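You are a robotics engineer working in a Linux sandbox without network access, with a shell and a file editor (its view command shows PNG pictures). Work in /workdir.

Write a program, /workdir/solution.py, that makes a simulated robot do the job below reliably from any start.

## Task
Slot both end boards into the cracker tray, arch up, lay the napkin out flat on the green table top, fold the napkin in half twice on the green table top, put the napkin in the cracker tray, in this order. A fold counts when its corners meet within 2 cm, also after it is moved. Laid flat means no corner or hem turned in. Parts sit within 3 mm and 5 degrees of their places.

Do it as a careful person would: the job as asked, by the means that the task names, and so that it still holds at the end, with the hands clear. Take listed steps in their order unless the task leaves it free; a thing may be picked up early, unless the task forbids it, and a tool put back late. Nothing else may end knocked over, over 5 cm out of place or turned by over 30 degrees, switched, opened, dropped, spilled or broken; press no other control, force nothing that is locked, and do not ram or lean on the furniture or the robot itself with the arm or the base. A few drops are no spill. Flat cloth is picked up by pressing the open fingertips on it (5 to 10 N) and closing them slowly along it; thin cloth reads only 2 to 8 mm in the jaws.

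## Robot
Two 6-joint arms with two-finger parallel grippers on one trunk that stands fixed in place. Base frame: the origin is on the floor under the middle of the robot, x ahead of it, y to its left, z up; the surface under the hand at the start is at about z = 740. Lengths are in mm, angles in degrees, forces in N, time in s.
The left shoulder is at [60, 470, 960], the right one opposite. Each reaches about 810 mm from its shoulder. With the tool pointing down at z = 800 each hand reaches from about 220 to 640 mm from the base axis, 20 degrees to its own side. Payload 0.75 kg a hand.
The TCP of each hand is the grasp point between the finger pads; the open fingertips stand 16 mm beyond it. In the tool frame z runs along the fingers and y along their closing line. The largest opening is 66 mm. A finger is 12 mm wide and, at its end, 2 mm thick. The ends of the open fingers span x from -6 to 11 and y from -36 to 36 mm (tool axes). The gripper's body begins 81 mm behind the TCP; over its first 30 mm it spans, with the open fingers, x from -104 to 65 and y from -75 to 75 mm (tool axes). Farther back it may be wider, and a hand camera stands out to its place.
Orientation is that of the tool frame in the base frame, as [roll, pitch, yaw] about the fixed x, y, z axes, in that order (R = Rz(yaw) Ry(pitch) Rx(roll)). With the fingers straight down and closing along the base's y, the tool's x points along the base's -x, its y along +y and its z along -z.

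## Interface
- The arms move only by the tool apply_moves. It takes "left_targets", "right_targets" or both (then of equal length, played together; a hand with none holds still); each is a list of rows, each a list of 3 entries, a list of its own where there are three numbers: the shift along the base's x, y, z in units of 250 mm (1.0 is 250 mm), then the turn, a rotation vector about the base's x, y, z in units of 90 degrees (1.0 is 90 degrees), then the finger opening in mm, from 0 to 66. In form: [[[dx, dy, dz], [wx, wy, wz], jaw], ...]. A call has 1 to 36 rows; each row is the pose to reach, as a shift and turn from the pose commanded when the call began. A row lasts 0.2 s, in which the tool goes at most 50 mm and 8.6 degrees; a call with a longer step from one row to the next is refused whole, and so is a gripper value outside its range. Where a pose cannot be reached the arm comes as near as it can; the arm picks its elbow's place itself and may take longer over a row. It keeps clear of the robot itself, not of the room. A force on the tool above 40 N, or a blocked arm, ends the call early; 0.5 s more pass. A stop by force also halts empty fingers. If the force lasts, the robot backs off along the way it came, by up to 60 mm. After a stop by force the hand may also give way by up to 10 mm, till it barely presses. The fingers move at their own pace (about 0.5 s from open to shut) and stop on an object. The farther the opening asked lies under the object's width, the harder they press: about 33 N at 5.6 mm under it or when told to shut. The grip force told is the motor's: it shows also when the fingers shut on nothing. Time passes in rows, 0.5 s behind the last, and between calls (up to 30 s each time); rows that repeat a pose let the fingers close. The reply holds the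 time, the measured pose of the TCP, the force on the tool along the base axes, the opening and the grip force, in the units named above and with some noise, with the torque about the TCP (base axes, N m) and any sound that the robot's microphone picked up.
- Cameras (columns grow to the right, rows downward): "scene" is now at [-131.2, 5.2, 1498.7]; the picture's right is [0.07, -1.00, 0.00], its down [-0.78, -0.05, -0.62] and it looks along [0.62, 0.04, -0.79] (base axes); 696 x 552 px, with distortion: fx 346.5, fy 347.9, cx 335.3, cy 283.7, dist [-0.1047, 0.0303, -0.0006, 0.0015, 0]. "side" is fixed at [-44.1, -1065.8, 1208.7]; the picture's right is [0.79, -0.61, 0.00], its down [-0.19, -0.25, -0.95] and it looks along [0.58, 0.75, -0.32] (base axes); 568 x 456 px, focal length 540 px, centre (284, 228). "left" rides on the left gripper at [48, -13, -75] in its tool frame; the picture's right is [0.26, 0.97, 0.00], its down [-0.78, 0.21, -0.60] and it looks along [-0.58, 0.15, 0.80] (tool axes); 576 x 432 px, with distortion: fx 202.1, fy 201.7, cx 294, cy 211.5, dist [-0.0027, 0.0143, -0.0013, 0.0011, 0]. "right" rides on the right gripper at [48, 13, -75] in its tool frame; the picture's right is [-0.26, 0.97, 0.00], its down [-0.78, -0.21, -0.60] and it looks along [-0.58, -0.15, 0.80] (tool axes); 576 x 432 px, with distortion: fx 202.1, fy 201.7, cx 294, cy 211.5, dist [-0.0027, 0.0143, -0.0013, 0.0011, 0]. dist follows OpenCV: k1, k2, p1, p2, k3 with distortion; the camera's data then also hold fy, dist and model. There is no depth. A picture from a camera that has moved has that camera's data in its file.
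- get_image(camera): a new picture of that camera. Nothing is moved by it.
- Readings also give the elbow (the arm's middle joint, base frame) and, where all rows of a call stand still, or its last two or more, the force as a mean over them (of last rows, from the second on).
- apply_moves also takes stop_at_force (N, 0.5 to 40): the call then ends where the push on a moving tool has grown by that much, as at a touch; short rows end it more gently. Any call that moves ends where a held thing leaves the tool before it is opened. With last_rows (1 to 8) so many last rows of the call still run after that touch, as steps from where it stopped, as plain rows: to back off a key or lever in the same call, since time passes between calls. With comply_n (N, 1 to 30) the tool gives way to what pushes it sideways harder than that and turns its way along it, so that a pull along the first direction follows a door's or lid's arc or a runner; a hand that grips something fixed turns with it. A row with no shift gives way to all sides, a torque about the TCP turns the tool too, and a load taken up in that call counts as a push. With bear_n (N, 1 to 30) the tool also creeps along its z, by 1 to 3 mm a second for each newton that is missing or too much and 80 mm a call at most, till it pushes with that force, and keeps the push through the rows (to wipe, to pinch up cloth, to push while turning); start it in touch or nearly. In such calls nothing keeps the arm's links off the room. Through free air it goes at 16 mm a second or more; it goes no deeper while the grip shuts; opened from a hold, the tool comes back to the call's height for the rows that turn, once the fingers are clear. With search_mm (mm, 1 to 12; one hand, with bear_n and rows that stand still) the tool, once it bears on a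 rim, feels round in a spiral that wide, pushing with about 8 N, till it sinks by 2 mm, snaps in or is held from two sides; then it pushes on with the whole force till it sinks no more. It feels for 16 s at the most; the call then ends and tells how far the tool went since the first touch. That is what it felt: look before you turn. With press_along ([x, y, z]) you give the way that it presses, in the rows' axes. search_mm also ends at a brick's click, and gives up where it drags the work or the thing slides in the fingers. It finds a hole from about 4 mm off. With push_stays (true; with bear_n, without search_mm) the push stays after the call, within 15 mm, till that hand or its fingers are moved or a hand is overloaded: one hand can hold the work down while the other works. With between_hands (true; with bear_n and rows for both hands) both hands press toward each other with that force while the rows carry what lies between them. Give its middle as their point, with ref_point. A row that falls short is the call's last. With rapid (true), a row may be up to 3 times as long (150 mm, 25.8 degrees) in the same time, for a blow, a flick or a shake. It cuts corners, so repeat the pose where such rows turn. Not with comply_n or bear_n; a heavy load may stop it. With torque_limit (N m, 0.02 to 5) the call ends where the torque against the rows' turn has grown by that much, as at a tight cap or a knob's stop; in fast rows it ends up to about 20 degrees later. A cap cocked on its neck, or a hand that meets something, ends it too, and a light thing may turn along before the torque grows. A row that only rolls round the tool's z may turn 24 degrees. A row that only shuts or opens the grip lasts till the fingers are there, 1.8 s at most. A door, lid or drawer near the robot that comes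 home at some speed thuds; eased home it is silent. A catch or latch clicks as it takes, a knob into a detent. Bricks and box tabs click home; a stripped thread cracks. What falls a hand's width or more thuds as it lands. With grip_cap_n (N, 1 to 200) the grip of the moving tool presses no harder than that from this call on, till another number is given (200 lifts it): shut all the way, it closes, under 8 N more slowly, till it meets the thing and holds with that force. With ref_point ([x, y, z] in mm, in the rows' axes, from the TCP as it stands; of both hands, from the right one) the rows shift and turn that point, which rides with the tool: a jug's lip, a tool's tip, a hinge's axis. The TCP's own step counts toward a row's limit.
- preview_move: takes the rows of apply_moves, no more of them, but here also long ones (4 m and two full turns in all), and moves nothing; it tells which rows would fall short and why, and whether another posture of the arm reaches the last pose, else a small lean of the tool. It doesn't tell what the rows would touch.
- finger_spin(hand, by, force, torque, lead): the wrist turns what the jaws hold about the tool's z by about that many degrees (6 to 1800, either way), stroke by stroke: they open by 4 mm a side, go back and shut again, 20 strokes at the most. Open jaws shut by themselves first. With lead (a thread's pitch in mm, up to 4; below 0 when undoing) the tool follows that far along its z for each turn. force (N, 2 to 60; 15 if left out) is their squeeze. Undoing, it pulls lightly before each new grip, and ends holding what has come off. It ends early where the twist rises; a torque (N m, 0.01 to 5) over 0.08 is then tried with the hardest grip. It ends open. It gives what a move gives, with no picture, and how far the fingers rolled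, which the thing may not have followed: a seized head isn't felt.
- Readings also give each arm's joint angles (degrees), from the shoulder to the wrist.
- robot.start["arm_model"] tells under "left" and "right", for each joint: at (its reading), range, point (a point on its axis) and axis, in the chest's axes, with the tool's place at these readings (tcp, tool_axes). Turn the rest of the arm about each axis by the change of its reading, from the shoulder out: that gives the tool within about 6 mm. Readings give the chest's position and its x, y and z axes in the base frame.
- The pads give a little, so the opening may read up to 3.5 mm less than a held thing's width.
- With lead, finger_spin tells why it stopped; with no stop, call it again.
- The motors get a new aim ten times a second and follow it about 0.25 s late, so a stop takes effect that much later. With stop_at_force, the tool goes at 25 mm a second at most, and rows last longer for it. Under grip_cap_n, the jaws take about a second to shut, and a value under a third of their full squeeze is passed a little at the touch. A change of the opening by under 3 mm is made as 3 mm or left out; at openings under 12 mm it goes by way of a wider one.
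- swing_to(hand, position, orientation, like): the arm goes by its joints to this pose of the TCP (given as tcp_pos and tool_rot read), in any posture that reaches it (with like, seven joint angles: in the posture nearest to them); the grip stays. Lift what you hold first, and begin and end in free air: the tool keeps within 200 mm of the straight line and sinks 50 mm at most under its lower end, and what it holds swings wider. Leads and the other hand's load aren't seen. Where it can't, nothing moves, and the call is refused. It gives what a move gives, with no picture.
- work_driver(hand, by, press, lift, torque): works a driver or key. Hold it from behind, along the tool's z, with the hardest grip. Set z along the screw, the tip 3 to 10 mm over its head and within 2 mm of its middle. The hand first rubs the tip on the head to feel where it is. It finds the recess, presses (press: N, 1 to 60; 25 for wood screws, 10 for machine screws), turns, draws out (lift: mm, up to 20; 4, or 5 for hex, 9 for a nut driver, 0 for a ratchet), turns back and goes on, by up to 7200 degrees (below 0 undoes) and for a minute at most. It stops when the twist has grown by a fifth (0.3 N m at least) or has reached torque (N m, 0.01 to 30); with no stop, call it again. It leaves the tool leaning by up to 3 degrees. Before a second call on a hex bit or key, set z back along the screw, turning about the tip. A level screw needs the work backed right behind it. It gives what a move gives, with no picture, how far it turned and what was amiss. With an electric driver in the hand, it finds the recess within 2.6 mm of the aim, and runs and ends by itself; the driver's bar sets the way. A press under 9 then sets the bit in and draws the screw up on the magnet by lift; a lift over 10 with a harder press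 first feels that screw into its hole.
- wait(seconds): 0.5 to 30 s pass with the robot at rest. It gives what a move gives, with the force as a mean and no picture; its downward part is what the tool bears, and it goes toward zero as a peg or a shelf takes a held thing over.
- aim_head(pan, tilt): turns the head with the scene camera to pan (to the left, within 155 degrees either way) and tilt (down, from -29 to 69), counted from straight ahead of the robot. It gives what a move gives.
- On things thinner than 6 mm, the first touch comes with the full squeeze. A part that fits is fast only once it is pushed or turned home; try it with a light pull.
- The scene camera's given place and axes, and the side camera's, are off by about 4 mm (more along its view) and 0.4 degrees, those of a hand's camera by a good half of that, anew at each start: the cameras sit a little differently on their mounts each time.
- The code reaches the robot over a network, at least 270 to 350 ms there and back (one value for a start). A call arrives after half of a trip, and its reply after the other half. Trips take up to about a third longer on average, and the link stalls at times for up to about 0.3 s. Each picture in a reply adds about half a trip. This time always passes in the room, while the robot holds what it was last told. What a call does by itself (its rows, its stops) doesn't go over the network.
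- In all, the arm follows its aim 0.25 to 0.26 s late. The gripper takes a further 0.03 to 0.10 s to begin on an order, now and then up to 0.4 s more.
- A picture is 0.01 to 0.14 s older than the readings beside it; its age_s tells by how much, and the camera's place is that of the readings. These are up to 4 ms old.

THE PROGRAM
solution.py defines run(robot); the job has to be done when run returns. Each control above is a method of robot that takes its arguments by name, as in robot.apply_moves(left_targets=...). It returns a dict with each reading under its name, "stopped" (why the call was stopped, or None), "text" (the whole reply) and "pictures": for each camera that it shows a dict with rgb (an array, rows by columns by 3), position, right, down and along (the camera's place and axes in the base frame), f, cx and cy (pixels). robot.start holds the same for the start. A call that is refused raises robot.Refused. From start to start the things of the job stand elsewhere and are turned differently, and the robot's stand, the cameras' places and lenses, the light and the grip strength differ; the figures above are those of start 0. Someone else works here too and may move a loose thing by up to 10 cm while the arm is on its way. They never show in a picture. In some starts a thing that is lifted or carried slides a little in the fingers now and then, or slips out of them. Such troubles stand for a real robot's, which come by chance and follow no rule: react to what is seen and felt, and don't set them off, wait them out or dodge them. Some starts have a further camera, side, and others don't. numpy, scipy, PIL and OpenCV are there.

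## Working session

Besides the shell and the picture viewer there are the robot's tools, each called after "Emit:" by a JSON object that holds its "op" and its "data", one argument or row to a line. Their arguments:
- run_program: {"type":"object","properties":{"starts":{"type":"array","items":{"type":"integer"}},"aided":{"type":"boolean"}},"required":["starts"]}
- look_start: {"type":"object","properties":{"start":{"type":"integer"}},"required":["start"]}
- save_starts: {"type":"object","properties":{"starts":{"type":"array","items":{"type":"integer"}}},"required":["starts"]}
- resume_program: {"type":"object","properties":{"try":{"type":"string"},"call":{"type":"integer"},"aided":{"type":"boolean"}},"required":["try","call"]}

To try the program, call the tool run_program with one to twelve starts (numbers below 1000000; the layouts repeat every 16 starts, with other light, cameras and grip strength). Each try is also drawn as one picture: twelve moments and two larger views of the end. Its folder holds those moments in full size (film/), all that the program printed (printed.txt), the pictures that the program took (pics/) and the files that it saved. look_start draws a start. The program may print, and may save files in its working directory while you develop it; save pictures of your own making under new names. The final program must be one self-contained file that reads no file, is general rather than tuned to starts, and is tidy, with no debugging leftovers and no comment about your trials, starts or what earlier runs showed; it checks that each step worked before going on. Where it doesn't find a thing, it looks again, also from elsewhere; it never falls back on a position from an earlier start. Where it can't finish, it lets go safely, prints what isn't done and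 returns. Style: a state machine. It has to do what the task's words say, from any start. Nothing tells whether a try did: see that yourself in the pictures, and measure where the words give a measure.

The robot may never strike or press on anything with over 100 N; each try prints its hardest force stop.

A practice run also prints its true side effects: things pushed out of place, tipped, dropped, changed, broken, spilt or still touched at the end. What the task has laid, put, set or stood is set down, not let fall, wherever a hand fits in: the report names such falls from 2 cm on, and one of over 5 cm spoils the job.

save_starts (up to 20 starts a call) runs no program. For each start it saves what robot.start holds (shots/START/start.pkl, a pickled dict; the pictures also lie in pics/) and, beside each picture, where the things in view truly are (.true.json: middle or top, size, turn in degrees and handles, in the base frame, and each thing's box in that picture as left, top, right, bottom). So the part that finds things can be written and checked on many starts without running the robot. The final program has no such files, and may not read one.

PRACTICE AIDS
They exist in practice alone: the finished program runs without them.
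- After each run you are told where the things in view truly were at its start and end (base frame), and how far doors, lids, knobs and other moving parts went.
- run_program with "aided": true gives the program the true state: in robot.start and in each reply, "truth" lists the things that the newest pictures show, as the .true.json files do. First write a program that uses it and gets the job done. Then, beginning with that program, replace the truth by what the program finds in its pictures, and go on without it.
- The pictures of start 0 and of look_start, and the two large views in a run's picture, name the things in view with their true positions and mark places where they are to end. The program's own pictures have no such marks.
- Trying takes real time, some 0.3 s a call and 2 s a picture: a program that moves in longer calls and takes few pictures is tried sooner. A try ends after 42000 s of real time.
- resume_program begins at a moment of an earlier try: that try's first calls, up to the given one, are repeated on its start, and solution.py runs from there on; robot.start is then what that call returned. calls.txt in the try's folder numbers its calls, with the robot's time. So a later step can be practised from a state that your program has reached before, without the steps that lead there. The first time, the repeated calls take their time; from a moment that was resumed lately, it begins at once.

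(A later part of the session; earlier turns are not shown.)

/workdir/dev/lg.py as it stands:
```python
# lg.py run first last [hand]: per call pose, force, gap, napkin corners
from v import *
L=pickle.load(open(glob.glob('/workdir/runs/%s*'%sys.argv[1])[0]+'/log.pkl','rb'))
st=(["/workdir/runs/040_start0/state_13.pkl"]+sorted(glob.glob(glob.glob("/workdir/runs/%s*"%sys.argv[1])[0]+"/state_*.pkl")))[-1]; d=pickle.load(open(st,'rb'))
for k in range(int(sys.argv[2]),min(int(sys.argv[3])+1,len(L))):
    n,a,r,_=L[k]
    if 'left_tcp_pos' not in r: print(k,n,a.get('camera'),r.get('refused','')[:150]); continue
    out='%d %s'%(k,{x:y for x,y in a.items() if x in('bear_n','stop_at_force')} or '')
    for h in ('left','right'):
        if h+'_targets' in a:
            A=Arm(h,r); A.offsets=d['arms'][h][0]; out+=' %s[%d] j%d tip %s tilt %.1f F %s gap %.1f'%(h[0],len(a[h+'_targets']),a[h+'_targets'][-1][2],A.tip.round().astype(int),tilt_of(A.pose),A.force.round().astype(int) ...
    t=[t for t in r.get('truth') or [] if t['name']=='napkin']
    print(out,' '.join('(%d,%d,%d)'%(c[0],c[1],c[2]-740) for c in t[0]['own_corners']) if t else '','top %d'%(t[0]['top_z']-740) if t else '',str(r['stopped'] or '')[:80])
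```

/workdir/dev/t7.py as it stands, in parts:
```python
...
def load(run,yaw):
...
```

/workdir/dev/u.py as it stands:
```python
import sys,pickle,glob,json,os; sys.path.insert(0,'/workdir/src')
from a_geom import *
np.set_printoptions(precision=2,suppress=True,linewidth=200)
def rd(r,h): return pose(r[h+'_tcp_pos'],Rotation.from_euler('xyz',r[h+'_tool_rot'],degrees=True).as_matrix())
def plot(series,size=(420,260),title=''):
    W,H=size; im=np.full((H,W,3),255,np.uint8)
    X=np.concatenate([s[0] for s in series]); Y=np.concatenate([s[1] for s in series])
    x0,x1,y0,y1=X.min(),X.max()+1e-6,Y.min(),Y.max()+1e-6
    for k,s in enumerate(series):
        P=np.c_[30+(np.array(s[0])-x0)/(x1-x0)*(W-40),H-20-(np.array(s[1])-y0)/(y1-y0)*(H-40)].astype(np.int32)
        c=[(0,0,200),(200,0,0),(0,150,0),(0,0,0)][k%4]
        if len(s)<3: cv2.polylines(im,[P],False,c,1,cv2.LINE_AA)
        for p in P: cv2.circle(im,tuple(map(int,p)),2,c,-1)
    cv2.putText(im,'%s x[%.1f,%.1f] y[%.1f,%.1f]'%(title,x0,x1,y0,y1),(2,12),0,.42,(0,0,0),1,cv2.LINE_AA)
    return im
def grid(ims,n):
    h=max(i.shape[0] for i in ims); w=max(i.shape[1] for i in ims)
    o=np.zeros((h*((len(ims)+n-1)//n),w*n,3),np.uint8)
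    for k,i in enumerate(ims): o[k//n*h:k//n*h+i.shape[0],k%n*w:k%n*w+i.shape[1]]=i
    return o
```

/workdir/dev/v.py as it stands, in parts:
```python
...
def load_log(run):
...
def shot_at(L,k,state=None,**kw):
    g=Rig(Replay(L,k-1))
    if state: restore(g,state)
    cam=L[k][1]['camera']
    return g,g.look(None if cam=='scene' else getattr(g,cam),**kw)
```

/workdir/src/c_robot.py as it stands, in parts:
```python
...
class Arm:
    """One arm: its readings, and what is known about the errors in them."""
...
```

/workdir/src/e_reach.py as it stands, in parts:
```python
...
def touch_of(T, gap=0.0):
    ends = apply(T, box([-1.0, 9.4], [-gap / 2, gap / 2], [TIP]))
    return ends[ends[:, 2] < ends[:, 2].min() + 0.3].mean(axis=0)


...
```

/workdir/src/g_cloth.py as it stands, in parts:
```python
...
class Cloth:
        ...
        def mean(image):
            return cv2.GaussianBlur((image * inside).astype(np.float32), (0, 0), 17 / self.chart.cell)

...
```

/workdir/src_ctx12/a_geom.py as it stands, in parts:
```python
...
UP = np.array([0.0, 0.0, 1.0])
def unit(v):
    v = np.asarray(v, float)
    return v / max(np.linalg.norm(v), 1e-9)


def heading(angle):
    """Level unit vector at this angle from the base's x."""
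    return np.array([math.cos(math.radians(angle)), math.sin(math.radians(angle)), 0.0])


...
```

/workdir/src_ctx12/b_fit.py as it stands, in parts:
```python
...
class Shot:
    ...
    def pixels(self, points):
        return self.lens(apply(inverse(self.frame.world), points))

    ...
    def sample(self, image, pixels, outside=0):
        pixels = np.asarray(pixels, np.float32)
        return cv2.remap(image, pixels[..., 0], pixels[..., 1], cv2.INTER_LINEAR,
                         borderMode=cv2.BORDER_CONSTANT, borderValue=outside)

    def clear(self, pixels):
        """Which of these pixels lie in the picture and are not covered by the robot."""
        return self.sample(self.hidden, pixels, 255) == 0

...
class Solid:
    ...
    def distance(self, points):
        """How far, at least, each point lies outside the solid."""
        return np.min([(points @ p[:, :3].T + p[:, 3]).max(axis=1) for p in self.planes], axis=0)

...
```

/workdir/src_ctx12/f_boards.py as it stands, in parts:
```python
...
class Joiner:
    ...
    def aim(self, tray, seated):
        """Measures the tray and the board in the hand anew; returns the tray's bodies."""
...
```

```bash
cd /workdir; cut -c1-250 runs/054_start0/dev.txt | head -30; ls runs/054_start0/pics; cd dev; python3 lg.py 054 0 20 | cut -c1-250
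```

```text
[1 t161 r4] VIEW (274,216,1) (273,-118,1) (619,-125,5) (621,221,1) top 10 open 0.99 d [334 346 346 347 485 486]
[1 t161 r4]    cloth [[280, -119], [624, -125], [622, 223], [277, 218]] len [344. 348. 345. 337.] blunt [2. 3. 0. 1.] rag [3. 3. 2. 9.] area 1.02 skew -4 flaws 1.1
[1 t161 r4] ===== fold
[1 t161 r6] lay end [360.  62.] line 105 travel [-1.  -0.3] run 250
[1 t161 r6] take l [455. 207.] yaw 90 lean 0 r [ 458. -109.] yaw -90 lean 0
[6 t181 r183] pinch l tip [463. 203. 742.] F [-3.  2. 14.] gap 1.9 fl 1.4 r tip [ 464. -106.  743.] F [-2.  0. 14.] gap 2.3 fl 2.0 (322,229,1) (301,-118,1) (588,-132,5) (603,215,1) top 18 open 0.85 d [281 287 347 348 448 450]
[7 t182 r209] follow l tip [466. 205. 760.] F [-1.  1. -4.] gap 1.9 fl 1.4 r tip [ 468. -101.  765.] F [-1. -0. -2.] gap 2.1 fl 2.0 (319,231,1) (300,-116,1) (588,-131,6) (611,210,1) top 35 open 0.85 d [288 293 342 348 451 451]
[8 t188 r285] follow l tip [557. 280. 909.] F [-9.  3. -1.] gap 1.9 fl 1.4 r tip [639. -24. 906.] F [-5. -4.  0.] gap 2.1 fl 2.0 (545,305,18) (610,-35,1) (628,-35,22) (571,293,32) top 181 open 0.15 d [ 28  32 332 333 347 350]
[9 t192 r354] follow l tip [320. 214. 749.] F [ 1. -0.  2.] gap 1.9 fl 1.4 r tip [405. -88. 750.] F [ 6.  5. -3.] gap 2.1 fl 2.0 (457,284,1) (570,-46,1) (537,-80,6) (461,260,2) top 22 open 0.52 d [ 24  48 325 348 349 373]
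[11 t195 r401] released (458,284,1) (570,-46,1) (538,-77,8) (462,259,2) top 19 open 0.53 d [ 25  45 324 345 348 370]
[11 t195 r401] ===== check_fold
[13 t201 r426] VIEW (458,284,1) (570,-46,1) (538,-77,8) (462,259,2) top 19 open 0.53 d [ 25  45 324 345 348 370]
[13 t201 r426]    cloth [[412, -104], [585, -65], [466, 289], [314, 228]] len [178. 374. 164. 346.] blunt [ 2. 26.  9.  7.] rag [22. 10.  9.  6.] area 0.52 skew -2 flaws 22.0
[13 t201 r426] ===== fold
[13 t201 r428] lay end [390. -34.] line 2 travel [ 0. -1.] run 250
[13 t201 r428] take l [527. 113.] yaw -163 lean 15 r [383.  68.] yaw 17 lean 30
[18 t216 r494] SETBACK in hem_miss the hem is not to be seen from the hand
[18 t216 r494] SETBACK in take the hem is not to be seen from the hand
[18 t216 r494] SETBACK in fold the hem is not to be seen from the hand
[18 t216 r494] Traceback (most recent call last):
  File "solution.py", line 2185, in run
    try: experiment(R)
         ~~~~~~~~~~^^^
  File "solution.py", line 2401, in experiment
    J.fold(); J.check_fold(); print('end',six(),naps()[:80]); keepjob(J)
    ~~~~~~^^
  File "solution.py", line 2197, in g
    try: r=f(*a,**k)
           ~^^^^^^^^
  File "solution.py", line 2113, in fold
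081_scene.json
081_scene.png
082_scene.json
082_scene.png
097_scene.json
097_scene.png
103_left.json
103_left.png
0  (274,216,1) (273,-118,1) (619,-125,5) (621,221,1) top 10 
1 get_image scene 
2  l[23] j46 tip [454 206 785] tilt 0.1 F [1 0 2] gap 46.2 r[23] j46 tip [ 458 -107  782] tilt 0.1 F [1 0 2] gap 46.2 (274,216,1) (273,-118,1) (619,-125,5) (621,221,1) top 10 
3  l[2] j46 tip [456 208 754] tilt 0.2 F [ 0 -1  2] gap 46.2 r[2] j46 tip [ 458 -108  755] tilt 0.1 F [0 2 0] gap 46.2 (274,216,1) (273,-118,1) (619,-125,5) (621,221,1) top 10 
4  l[2] j46 tip [457 208 744] tilt -0.1 F [-4  2  1] gap 46.2 r[2] j46 tip [ 457 -110  745] tilt -0.0 F [0 1 2] gap 46.2 (274,216,1) (273,-118,1) (619,-125,5) (621,221,1) top 10 
5 {'bear_n': 12.0} l[3] j46 tip [460 205 742] tilt 0.5 F [-6  4 15] gap 46.4 r[3] j46 tip [ 462 -108  743] tilt -1.1 F [-2 -2 14] gap 47.1 (277,219,1) (277,-121,1) (619,-124,6) (621,219,1) top 8 
6 {'bear_n': 12.0} l[4] j0 tip [463 203 742] tilt 0.4 F [-3  2 14] gap 1.9 r[4] j0 tip [ 464 -106  743] tilt -0.2 F [-2  0 14] gap 2.3 (322,229,1) (301,-118,1) (588,-132,5) (603,215,1) top 18 
7  l[3] j0 tip [466 205 760] tilt 0.3 F [-1  1 -4] gap 1.9 r[3] j0 tip [ 468 -101  765] tilt -0.6 F [-1  0 -2] gap 2.1 (319,231,1) (300,-116,1) (588,-131,6) (611,210,1) top 35 
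8  l[20] j0 tip [557 280 909] tilt 0.4 F [-9  3 -1] gap 1.9 r[20] j0 tip [639 -24 906] tilt -43.5 F [-5 -4  0] gap 2.1 (545,305,18) (610,-35,1) (628,-35,22) (571,293,32) top 181 
9  l[16] j0 tip [320 214 749] tilt -0.2 F [1 0 2] gap 1.9 r[16] j0 tip [405 -88 750] tilt -0.4 F [ 6  5 -3] gap 2.1 (457,284,1) (570,-46,1) (537,-80,6) (461,260,2) top 22 
10  l[2] j16 tip [319 214 748] tilt -0.5 F [ 2 -2  1] gap 16.0 r[2] j16 tip [405 -88 751] tilt -0.6 F [ 0 -1  1] gap 16.1 (458,284,1) (570,-46,1) (538,-77,8) (462,259,2) top 19 
11  l[4] j16 tip [305 210 819] tilt -0.3 F [ 0  1 -3] gap 16.0 r[4] j16 tip [390 -92 822] tilt -0.4 F [ 0 -1 -3] gap 16.1 (458,284,1) (570,-46,1) (538,-77,8) (462,259,2) top 19 
12  l[23] j16 tip [ 265  482 1061] tilt 0.1 F [ 0  0 -4] gap 16.0 r[23] j16 tip [ 263 -523 1060] tilt -0.1 F [ 0 -1 -3] gap 16.1 (458,284,1) (570,-46,1) (538,-77,8) (462,259,2) top 19 
13 get_image scene 
14  l[36] j46 tip [526 114 845] tilt -0.3 F [-7  7  0] gap 46.0 r[36] j46 tip [385  68 850] tilt 0.0 F [-3 -8  1] gap 46.2 (458,284,1) (570,-46,1) (538,-77,8) (462,259,2) top 19 
15  l[2] j46 tip [531 108 788] tilt -0.3 F [ 0 -1  1] gap 46.0 r[2] j46 tip [385  70 791] tilt -0.2 F [1 2 2] gap 46.2 (458,284,1) (570,-46,1) (538,-77,8) (462,259,2) top 19 
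16  l[2] j46 tip [525 114 755] tilt 0.1 F [-1  1  2] gap 46.0 r[2] j46 tip [384  68 755] tilt 0.1 F [0 0 2] gap 46.2 (458,284,1) (570,-46,1) (538,-77,8) (462,259,2) top 19 
17  l[1] j46 tip [527 111 747] tilt -0.3 F [-7  6  2] gap 46.0 r[1] j46 tip [383  68 748] tilt 0.1 F [0 0 3] gap 46.2 (458,284,1) (570,-46,1) (538,-77,8) (462,259,2) top 20 
18 get_image left 
```

View /workdir/runs/054_start0/film.png

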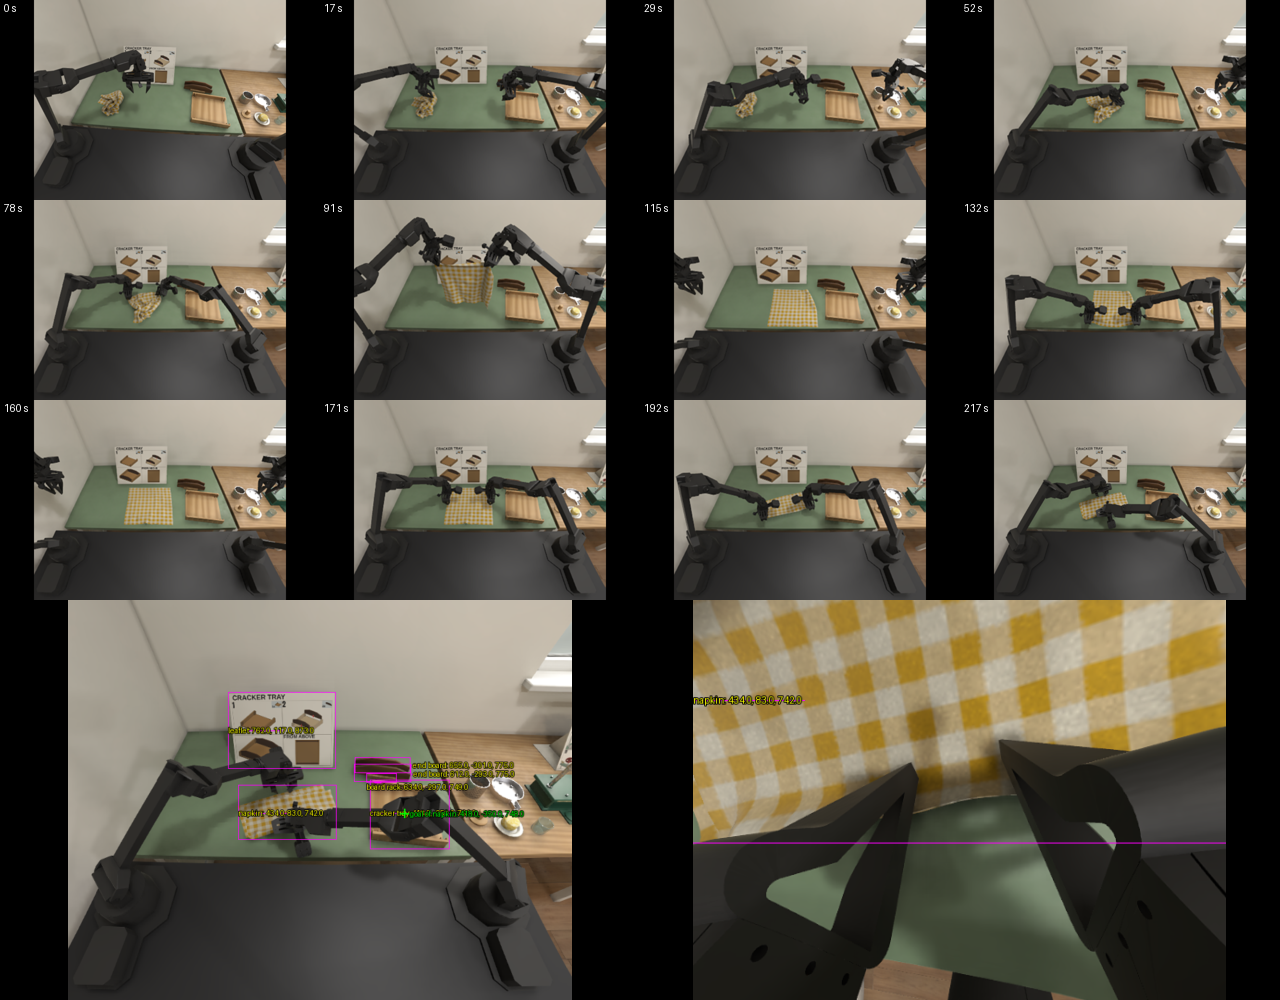

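```bash
cd /workdir/dev; cat > t47.py <<'E'
from v import *
def cs(r):
    t=[t for t in r.get('truth') or [] if t['name']=='napkin' and 'own_corners' in t]
    return np.array(t[0]['own_corners'],float) if t else None
for d in sorted(glob.glob('/workdir/runs/0[1-9]*')):
    if not os.path.exists(d+'/log.pkl'): continue
    L=pickle.load(open(d+'/log.pkl','rb')); sts=sorted(glob.glob(d+'/state_*.pkl'))
    if not sts: continue
    S=pickle.load(open(sts[-1],'rb'))
    for k,(n,a,r,_) in enumerate(L):
        if n!='apply_moves' or 'bear_n' not in a or 'left_targets' not in a or 'right_targets' not in a or a['left_targets'][-1][2]!=0 or 'left_tcp_pos' not in r: continue
        j=k-1
        while j>0 and ('bear_n' in L[j][1] or 'left_tcp_pos' not in L[j][2]): j-=1
        C=cs(L[j][2])
        if C is None or L[j][2]['left_finger_gap']<30: continue
        D=np.sort(spatial.distance.pdist(C))
        if D[0]<300: continue
        def tips(r):
            o=[]
            for h in('left','right'):
                A=Arm(h,r); A.offsets=S['arms'][h][0]; o.append(A.tip)
            return o
        t0=tips(L[j][2]); M=(C+np.roll(C,-1,0))/2; hem=[np.linalg.norm(M-t,axis=1).argmin() for t in t0]
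        if max(np.linalg.norm((M[h]-t)[:2]) for h,t in zip(hem,t0))>45: continue
        e=next((m for m in range(k+2,min(k+12,len(L))) if cs(L[m][2]) is not None and L[m][2].get('left_finger_gap',0)>10),None)
        if e is None: continue
        E=cs(L[e][2]); te=tips(L[e-1][2]) if 'left_tcp_pos' in L[e-1][2] else tips(L[e][2]); line=unit((te[0]-te[1])*[1,1,0]); nrm=np.cross(line,UP); nrm*=np.sign(nrm@(E.mean(0)-te[0]))
        out='%s @%d'%(d[-12:].strip('s/'),k); C1=cs(L[k-1][2]); C2=cs(r); t1=tips(L[k-1][2]) if 'left_tcp_pos' in L[k-1][2] else t0; t2=tips(r)
        for i,h in enumerate(hem):
            p,q=h,(h+1)%4
            if E[p][2]>E[q][2] or (E[p][2]==E[q][2] and C[p][0]>C[q][0]): p,q=q,p   # p = bottom
            u=unit(C[q]-C[p]); aim=lambda C,t:(t[i]-(C[p]+C[q])/2)@u
            out+=' | len %d aim %5.1f %5.1f shut %5.1f con %d o/2 %5.1f sh %3.0f gap %.1f'%(math.dist(C[p],C[q]),aim(C,t0),aim(C1 if C1 is not None else C,t1),aim(C2,t2),math.dist(C[p],C[q])-math.dist(C2[p],C2[q]),(E[p]-E[q])@nrm/2,(E[p]-E[q])@line,r[('left','right')[i]+'_finger_gap'])
        print(out)
E
python3 t47.py
```

```text
014_start9 @5 | len 324 aim  -3.4  -1.8 shut  -4.7 con 59 o/2 -17.9 sh -28 gap 1.7 | len 329 aim  -0.1   1.0 shut -15.1 con 10 o/2   1.0 sh -14 gap 0.0
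025_start2 @98 | len 337 aim  -1.5   0.7 shut  -2.2 con 34 o/2   1.5 sh  13 gap 7.9 | len 336 aim  10.2  10.6 shut   5.5 con 49 o/2   7.5 sh  15 gap 4.3
026_start0 @64 | len 347 aim   2.1   3.4 shut   2.0 con 42 o/2  -2.6 sh   4 gap 1.7 | len 346 aim   5.8   7.3 shut   3.2 con 44 o/2  -0.8 sh   1 gap 2.7
026_start10 @102 | len 346 aim   0.5   3.5 shut  -1.1 con 41 o/2   1.1 sh  14 gap 2.3 | len 340 aim   9.0  11.5 shut   8.5 con 55 o/2   9.6 sh  12 gap 2.7
026_start11 @102 | len 345 aim  -6.6  -5.9 shut  -4.5 con 43 o/2  -3.6 sh  -0 gap 2.2 | len 347 aim  -6.2  -4.3 shut  -4.2 con 42 o/2  -0.1 sh   3 gap 2.5
026_start13 @125 | len 346 aim   1.4   2.0 shut   1.4 con 41 o/2  -1.0 sh  -2 gap 2.2 | len 344 aim  -0.9   0.3 shut  -2.3 con 42 o/2   0.9 sh  -1 gap 2.4
026_start2 @164 | len 339 aim  -1.7  -0.1 shut  -0.9 con 39 o/2   0.4 sh   6 gap 4.0 | len 344 aim   0.3   1.0 shut  -0.9 con 42 o/2  -8.5 sh  20 gap 6.8
026_start3 @107 | len 337 aim   8.3  10.0 shut   6.2 con 36 o/2  -3.7 sh  10 gap 3.2 | len 342 aim  12.9  14.3 shut  13.8 con 37 o/2   3.2 sh  11 gap 7.6
026_start4 @65 | len 344 aim   4.5   8.8 shut   7.0 con 39 o/2  -2.6 sh   8 gap 2.1 | len 341 aim  11.9  13.7 shut  10.5 con 37 o/2   1.8 sh   2 gap 4.2
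026_start5 @88 | len 348 aim   0.5   2.4 shut   0.3 con 42 o/2  -2.5 sh   4 gap 2.2 | len 346 aim   0.4   1.3 shut   0.4 con 43 o/2  -2.9 sh  -3 gap 7.0
026_start8 @132 | len 338 aim   7.7   8.7 shut   6.3 con 35 o/2  -1.2 sh  -4 gap 2.4 | len 314 aim  14.3  18.3 shut  12.4 con 31 o/2  -3.0 sh  -2 gap 3.3
040_start0 @6 | len 347 aim  -0.5  -2.2 shut  -1.0 con 42 o/2  -1.0 sh  -2 gap 1.5 | len 346 aim  -5.2  -5.4 shut  -3.6 con 43 o/2  -1.0 sh  -1 gap 2.1
054_start0 @6 | len 347 aim   8.9  11.2 shut   0.4 con 65 o/2   1.4 sh  25 gap 1.9 | len 346 aim  11.0  13.5 shut  19.2 con 58 o/2  19.6 sh  21 gap 2.3
```

View /workdir/runs/054_start0/pics/103_left.png

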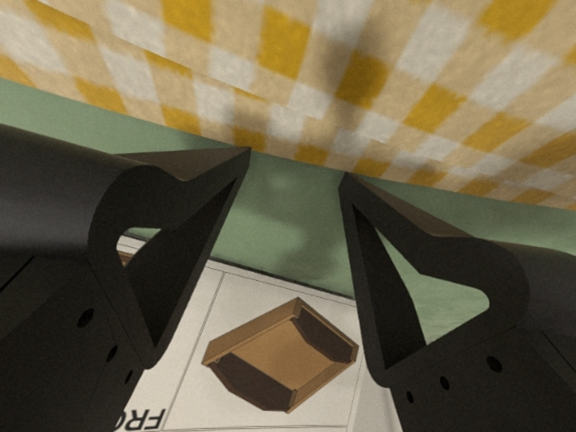

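```bash
cd /workdir; grep -l "rise=" dev/e*.py; grep -h "rise=" dev/e[23]*.py | cut -c1-220; ls runs/0[345]*/pics/*_left.png runs/0[345]*/pics/*_right.png | awk -F/ '{print $2}' | uniq -c | tr '\n' ' '; python3 - <<'E'
import cv2,numpy as np
fs=[('041_start0/pics/113_right',(130,90,430,290)),('041_start0/pics/117_right',(60,100,360,300)),('053_start0/pics/111_left',(170,40,470,240)),('041_start0/pics/107_right',(130,90,430,290))]
ims=[cv2.resize(cv2.imread('/workdir/runs/%s.png'%f)[b[1]:b[3],b[0]:b[2]],None,fx=2.2,fy=2.2,interpolation=cv2.INTER_CUBIC) for f,b in fs]
cv2.imwrite('/workdir/v/a.png',np.vstack([np.hstack(ims[:2]),np.hstack(ims[2:])]))
E
```

```text
dev/e21.py
    v=[dict(),dict(rise=7)][k%2]
      8 032_start0       1 033_start0       1 034_start0       6 035_start0       4 036_start0       1 037_start0       1 038_start0       2 039_start0       3 040_start0       7 041_start0       3 042_start0       5 043_start0       1 044_start0       4 046_start0       2 047_start0       5 048_start0       2 049_start0       2 050_start0       2 051_start0       2 052_start0       7 053_start0       1 054_start0 
```

View /workdir/v/a.png

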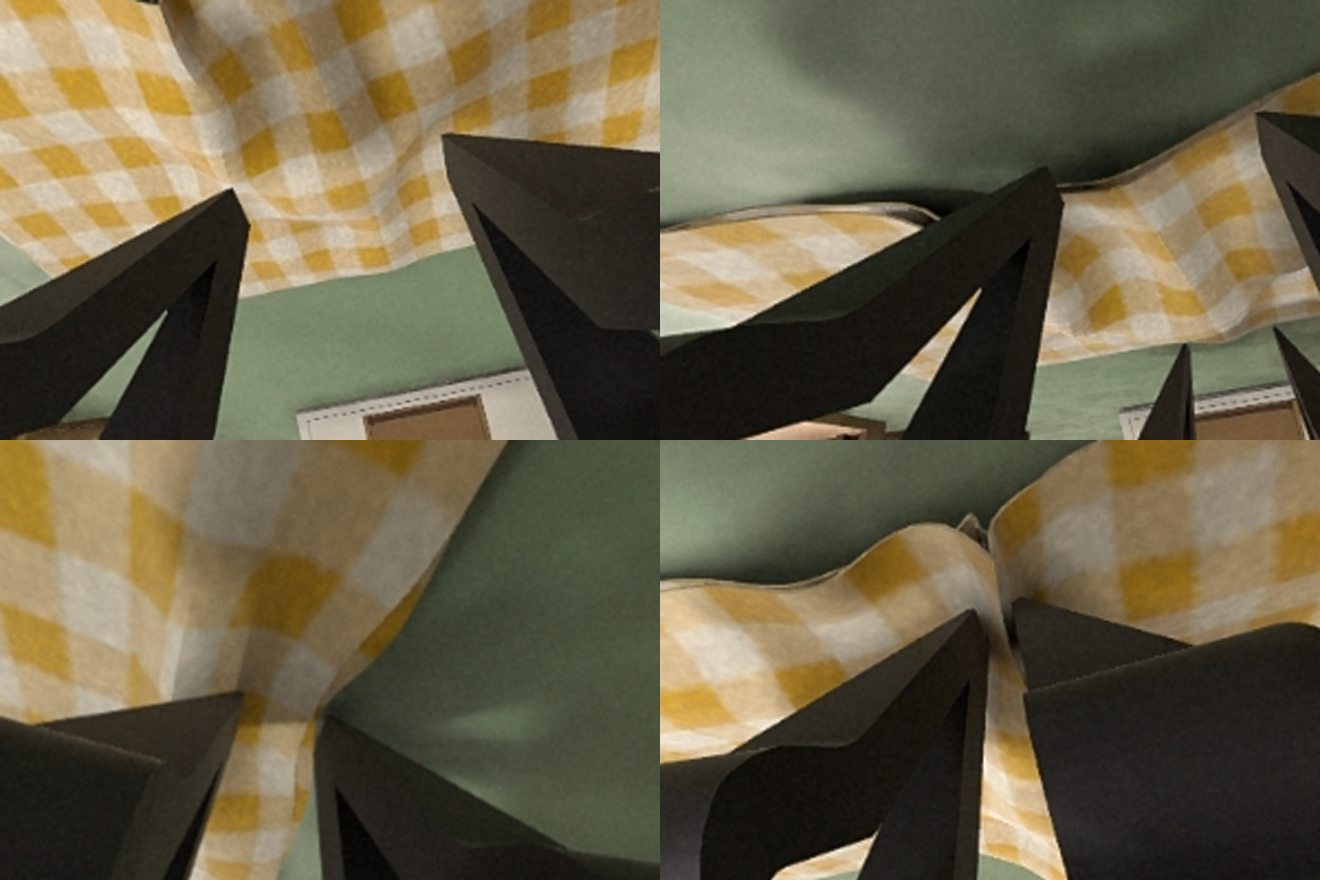

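```bash
cd /workdir/dev; cat > t48.py <<'E'
from v import *
def nap(r):
    t=[t for t in r.get('truth') or [] if t['name']=='napkin' and 'own_corners' in t]
    return t[0] if t else None
seen=set(); Z=[]; tops=[]
for d in sorted(glob.glob('/workdir/runs/0*')):
    if not os.path.exists(d+'/log.pkl'): continue
    L=pickle.load(open(d+'/log.pkl','rb'))
    for k,(n,a,r,_) in enumerate(L):
        t=nap(r)
        if not t or n!='get_image' or a['camera']!='scene': continue
        C=np.array(t['own_corners']); key=tuple(C.ravel())
        if key in seen: continue
        seen.add(key)
        if t['lies_open']>0.93:
            s=[math.dist(C[i],C[(i+1)%4]) for i in range(4)]; dg=[math.dist(C[0],C[2]),math.dist(C[1],C[3])]
            print(d[-11:],k,'sides',np.round(347.5-np.array(s)).astype(int),'diag',np.round(491-np.array(dg)).astype(int),'z',(C[:,2]-740).astype(int),'top',t['top_z']-740,t['lies_open'])
print(t)
E
python3 t48.py | cut -c1-200 | tail -50; grep -h "mid" ../runs/03[2-4]*/printed.txt | cut -c1-220
```

```text
{} mid [308, 298, 9, 6] shut [307, 291, 14, 8] [10.1, 4.2] again [313, 295, 16, 7] [10.1, 4.0] again [312, 294, 16, 7] [10.3, 4.0]
{'rise': 7} mid [306, 302, 8, 5] shut [305, 295, 13, 5] [10.8, 10.8] again [307, 296, 14, 5] [10.4, 10.6] again [308, 296, 16, 5] [10.8, 10.6]Traceback (most recent call last):
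  File "/workdir/dev/t48.py", line 9, in <module>
    for k,(n,a,r,_) in enumerate(L):
          ^^^^^^^^^
ValueError: not enough values to unpack (expected 4, got 2)
```

```bash
cd /workdir/dev; sed -i "s#/workdir/runs/0\*#/workdir/runs/0[1-9]*#" t48.py; python3 t48.py | cut -c1-330 | tail -60
```

```text
/013_start9 6 sides [20 23 17 17] diag [15 40] z [ 1  2 15  7] top 16.0 0.97
024_start15 71 sides [21 40  6 10] diag [ 8 48] z [1 1 1 1] top 14.0 0.97
/024_start4 55 sides [ 30   7  36 125] diag [68 79] z [1 1 2 1] top 20.0 0.94
/024_start4 75 sides [ 7 22 47 56] diag [15 82] z [1 1 1 1] top 12.0 0.98
/025_start2 93 sides [28 11  4 10] diag [10 27] z [1 1 5 1] top 14.0 0.96
/026_start0 59 sides [13  1  1  0] diag [6 5] z [1 1 5 1] top 10.0 0.99
026_start10 65 sides [ 3 13 27  7] diag [29  7] z [6 1 2 1] top 32.0 0.95
026_start10 73 sides [ 2 20 16  5] diag [25  6] z [6 1 2 1] top 21.0 0.96
026_start10 81 sides [ 3 12 11  2] diag [15  5] z [1 1 8 1] top 19.0 0.98
026_start10 97 sides [25  7  4  1] diag [10 15] z [1 1 5 1] top 12.0 0.97
026_start11 69 sides [19 14 45  4] diag [48 11] z [1 1 1 1] top 18.0 0.94
026_start11 81 sides [22  0  5  6] diag [11 12] z [1 1 1 1] top 17.0 0.96
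026_start11 97 sides [ 8  0 14  2] diag [12  6] z [2 1 1 1] top 13.0 0.99
026_start13 70 sides [ 5 39 71  9] diag [84 10] z [1 1 1 1] top 27.0 0.96
026_start13 86 sides [18 35  6  2] diag [ 7 37] z [1 1 1 1] top 27.0 0.94
026_start13 112 sides [ 4 25  3  1] diag [ 5 17] z [1 1 1 1] top 17.0 0.97
026_start13 120 sides [1 4 3 3] diag [1 5] z [1 1 1 1] top 5.0 1.0
/026_start2 93 sides [ 4  3 15  2] diag [ 3 14] z [3 2 1 3] top 8.0 1.0
/026_start2 109 sides [22  1  4  3] diag [ 5 16] z [3 2 7 3] top 17.0 0.96
/026_start2 117 sides [ 9 -1  7  2] diag [ 2 11] z [1 2 7 3] top 18.0 0.97
/026_start2 125 sides [7 1 8 2] diag [4 9] z [1 2 5 3] top 18.0 0.98
/026_start2 143 sides [2 6 2 6] diag [2 9] z [1 3 2 2] top 10.0 1.0
/026_start2 151 sides [0 3 4 5] diag [2 7] z [1 3 2 2] top 9.0 1.0
/026_start2 159 sides [0 3 2 8] diag [2 7] z [1 3 1 2] top 10.0 1.0
/026_start3 60 sides [36 10 11 10] diag [ 5 43] z [4 1 6 1] top 22.0 0.95
/026_start3 86 sides [17 40  3  3] diag [21 23] z [3 1 4 1] top 17.0 0.95
/026_start3 102 sides [38  5  2 10] diag [ 9 31] z [4 1 2 1] top 21.0 0.96
/026_start4 60 sides [ 8  6 13  3] diag [11 10] z [1 1 9 1] top 10.0 0.98
/026_start5 43 sides [ 8 14 33  0] diag [25 14] z [ 1 10  1  1] top 17.0 0.97
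/026_start5 51 sides [ 7  6 35  1] diag [22 12] z [ 1 10  1  1] top 17.0 0.97
/026_start5 59 sides [ 8  8 32  1] diag [22 12] z [ 1 10  1  1] top 17.0 0.97
/026_start5 75 sides [18  2  7 -1] diag [ 7 11] z [1 8 1 1] top 15.0 0.97
/026_start5 83 sides [ 4  1 10 -1] diag [6 4] z [1 6 1 1] top 11.0 1.0
/026_start8 119 sides [ 7 16 63 22] diag [45 33] z [1 1 1 1] top 19.0 0.96
/026_start8 127 sides [ 9  5 33 23] diag [12 37] z [1 1 7 1] top 11.0 0.97
{'name': 'napkin', 'centre': [434.0, 83.0, 742.0], 'corners': [[570.0, -46.0, 741.0], [458.0, 284.0, 741.0], [314.0, 224.0, 748.0], [408.0, -104.0, 752.0]], 'top_z': 760.0, 'own_corners': [[458.0, 284.0, 741.0], [570.0, -46.0, 741.0], [538.0, -77.0, 748.0], [462.0, 259.0, 742.0]], 'lies_open': 0.53}
```

```bash
cd /workdir; for r in 042 043 044 045 046 047 048 049 050 052; do echo "== $r"; head -c 900 runs/${r}_start0/printed.txt | cut -c1-200 | head -7; done; cat dev/e27.py | tail -22 | cut -c1-260
```

```text
== 042
l [488.  38.] yaw 179 lean 15 r [340.  39.] yaw 179 lean 30
zip 0 [348, 347, 3, 2] [340, 341, 1, 2] 8.0 [493.  33. 744.]
zip 38 [344, 345, 1, 2] [325, 327, 2, 2] 2.9 [458.  35. 744.]
zip 76 [329, 332, 4, 2] [293, 308, 15, 2] 2.7 [419.  34. 744.]
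zip 112 [337, 345, 7, 2] [304, 326, 16, 6] 2.3 [380.  38. 744.]
free [321, 339, 13, 6] (348,190,2) (332,-131,3) (332,-137,1) (355,201,1) top 45 open 0.45
took [284, 308, 19, 5] [0.0, 2.5]
== 043
l [488.  38.] yaw 179 lean 15 r [340.  39.] yaw 179 lean 30
down [344, 344, 3, 2]
half [318, 322, 2, 6] [2.1, 39.7]
shut [281, 304, 13, 16] [2.1, 2.3]
span 152
up [array([494.,  27., 764.]), array([342.,  44., 761.])] [2.1, 2.3]
air (293,205,30) (312,192,12) (423,133,1) (383,194,1) top 186 open 0.1 [2.1, 2.3] 145
== 044
l [558.  39.] yaw 179 lean 30 r [409.  40.] yaw -1 lean 40
C [341, 343, 1, 3] 0.0
down [341, 343, 1, 3] l tip [489.  35. 745.] F [ 2. -1.  7.] gap 0.0 fl 2.0 r tip [348.  41. 812.] F [ 0. -2.  7.] gap 46.0 fl 2.0
shut [335, 336, 1, 2] l tip [553.  33. 745.] F [-9.  7.  6.] gap 0.0 fl 2.1 r tip [411.  34. 798.] F [-3. -8.  1.] gap 0.0 fl 6.0
span 142
 "solution.py", line 1859, in follow
    raise Setback("the napkin slipped from the fingers")
== 045
l [544.  38.] yaw 179 lean 25 r [395.  40.] yaw 179 lean 40
^^^
  File "solution.py", line 651, in travel
    raise Setback(f"the {arm.name} arm did not arrive")
<run_path>.Setback: the left arm did not arrive

calls 2 sim 209 real 17
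== 046
l [540.  38.] yaw 179 lean 25 r [391.  40.] yaw 179 lean 45
C [343, 343, 1, 1] 5.1
down [343, 343, 1, 1] l tip [494.  30. 745.] F [-1.  1.  8.] gap 5.1 fl 2.0 r tip [344.  44. 747.] F [-2. -6.  8.] gap 46.2 fl 2.0
shut [307, 322, 7, 10] l tip [538.  27. 744.] F [-8.  7.  7.] gap 1.7 fl 1.6 r tip [392.  46. 747.] F [-4. -7.  8.] gap 1.7 fl 3.1
span 147
up [array([539.,  35., 745.]), array([392.,  46., 747.])] [1.7, 1.7]
air (311,213,13) (324,186,1) (438,150,1) (424,227,1) top 183 open 0.13 [1.7, 1.9] 141
== 047
l [488.  38.] yaw 179 lean 20 r [333.  39.] yaw 179 lean 35 end [390. -34.] line 0 travel [-0. -1.] run 250
shifted [295, 300, 2, 8]
took [303, 312, 3, 9] l tip [495.  28. 744.] F [-2.  3. 14.] gap 8.4 fl 1.9 r tip [333.  43. 745.] F [ -6. -11.  13.] gap 0.0 fl 1.6
span 163
 "solution.py", line 1861, in follow
    raise Setback("the napkin slipped from the fingers")
<run_path>.Setback: the napkin slipped from the fingers
== 048
l [490.  38.] yaw 179 lean 10 r [346.  39.] yaw -1 lean 25 end [390. -34.] line 0 travel [-0. -1.] run 250
took [304, 329, 6, 22] l tip [496.  29. 743.] F [-3.  4. 13.] gap 2.7 fl 1.5 r tip [351.  48. 747.] F [-2. -5. 13.] gap 2.3 fl 4.0
span 147
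up [array([495.,  30., 758.]), array([349.,  47., 757.])] [2.7, 2.1]
air (296,232,18) (308,200,11) (399,106,1) (408,176,1) top 182 open 0.1 [2.7, 2.1] 147
laid [44, 89, 97, 95, 118, 111] 146
end [47, 88, 99, 98, 122, 113] (302,117,1) (314,72,1) (412,65,0) (395,151,1) top 34 open 0.29 d [ 47  88  98  9
== 049
M [300, 304, 2, 5] r tip [350.  46. 745.] F [-4. -7. 14.] gap 8.4 fl 3.4
took [302, 304, 3, 5] l tip [489.  39. 750.] F [-3.  2.  2.] gap 0.0 fl 5.5 r tip [342.  41. 754.] F [ 1.  3. -1.] gap 2.7 fl 3.4
span 147
 "solution.py", line 1861, in follow
    raise Setback("the napkin slipped from the fingers")
<run_path>.Setback: the napkin slipped from the fingers

== 050
M [295, 306, 2, 12] r tip [351.  48. 745.] F [-1. -2. 13.] gap 8.0 fl 3.3
took [298, 312, 2, 15] l tip [498.  33. 742.] F [-10.  10.  11.] gap 0.0 fl 0.5 r tip [341.  42. 755.] F [ 0. -0.  2.] gap 2.1 fl 3.3
span 157
 "solution.py", line 1861, in follow
    raise Setback("the napkin slipped from the fingers")
<run_path>.Setback: the napkin slipped from the fingers

== 052
M [262, 332, 54, 29] r tip [352.  50. 745.] F [-1. -2. 14.] gap 2.1 fl 3.2
took [271, 339, 51, 35] l tip [484.  35. 742.] F [-6.  7. 11.] gap 0.0 fl 0.5 r tip [342.  44. 757.] F [-0. -2.  1.] gap 2.1 fl 3.2
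span 142
 "solution.py", line 1861, in follow
    raise Setback("the napkin slipped from the fingers")
<run_path>.Setback: the napkin slipped from the fingers

        start=tip_of(T)
        for way in yaw_of(tray)+np.array([0,90,180,270]):
            lay=Lay(tray[:3,3]+heading(way)*74,way-90,1,172)
            course=[p+UP*TRAY_FLOOR for p in lay.places([(172,hang+14),(150,hang-8),(80,hang/2+2),(12,17),(0,8)])]
            over=np.array([course[0][0],course[0][1],high]); top=np.array([start[0],start[1],high])-travel*60
            swing=wrap(way-bearing(travel))
            marks=[(start+UP*30,0),(top,0)]+[(top+p*(over-top),p) for p in (.33,.67,1)]+[(p,1) for p in course]
            paths=table.carry({arm:T},[{arm:(p+UP*arm.floor,tool_yaw(T)+s*swing,DOWN)} for p,s in marks],10)
            if paths: plans.append((cost+abs(swing)/120+sum(4*(1+P[2,2]) for P in paths[arm]),T,lay,paths))
    return min(plans,key=lambda p:p[0])[1:]
def stow_edge(J,gap=EDGE_GAP,z=2):
    H=J.hands; arm=J.right; travel=-J.open_sides[1]
    T,lay,paths=stow_plan(J,np.mean(J.edge,axis=0)+travel*20,travel); print(posenote({arm:T}),laynote(lay))
    J.rig.travel({arm:shifted(T,UP*50)},jaw=gap,height=860); J.rig.look(arm); J.rig.move({arm:shifted(T,UP*(arm.floor+z))},speed=60,hold=1); J.rig.look(arm)
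    J.rig.grip([arm],0); print('grip',arm.gap,six())
    H.follow(paths,0,2,speed=110,hold=3); print('hang',six(),naps()[:66],arm.gap); J.rig.look(); J.rig.look(arm)
    H.follow(paths,2,-4,speed=120,hold=3); J.rig.look(); H.follow(paths,-4,None,speed=90); H.release(paths,10*lay.travel)
    J.park(*J.arms); J.rig.look(); print('tray',six(),naps()[:85])
def experiment(R):
    J=Job(R); restorejob(J,'/workdir/runs/040_start0/state_13.pkl'); J.view_napkin()
    zipfold(J)
    if max(six())<45 or not R.truth: stow_edge(J)
```

```bash
cd /workdir
cd dev; cat > t49.py <<'E'
from v import *
L=load_log('054'); st='/workdir/runs/026_start0/state_59.pkl'
g,sh=shot_at(L,18,st); a=g.left; out=heading(17); p=np.r_[touch_of(a.pose)[:2],741.5]
u, v = np.meshgrid(np.arange(-60, 61, .5), np.arange(-60, 24.1, 0.5), indexing="ij"); along=np.cross(UP,out)
px=sh.pixels((p+u[...,None]*along+v[...,None]*out).reshape(-1,3)).reshape(*u.shape,2)
im=sh.sample(sh.rgb,px)[:,:,::-1].astype(np.uint8); cl=sh.clear(px); im2=im.copy(); im2[~cl]//=3
red=np.clip(sh.sample(sh.red,px)*600+60,0,255).astype(np.uint8); ye=np.clip(sh.sample(sh.yellow,px)*150+60,0,255).astype(np.uint8)
cv2.imwrite('/workdir/v/a.png',cv2.resize(np.hstack([im,im2,cv2.merge([red]*3),cv2.merge([ye]*3)]),None,fx=1.8,fy=1.8)); print(sh.table_rgb)
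E
python3 t49.py
```

```text
[101.39 112.18  85.89]
```

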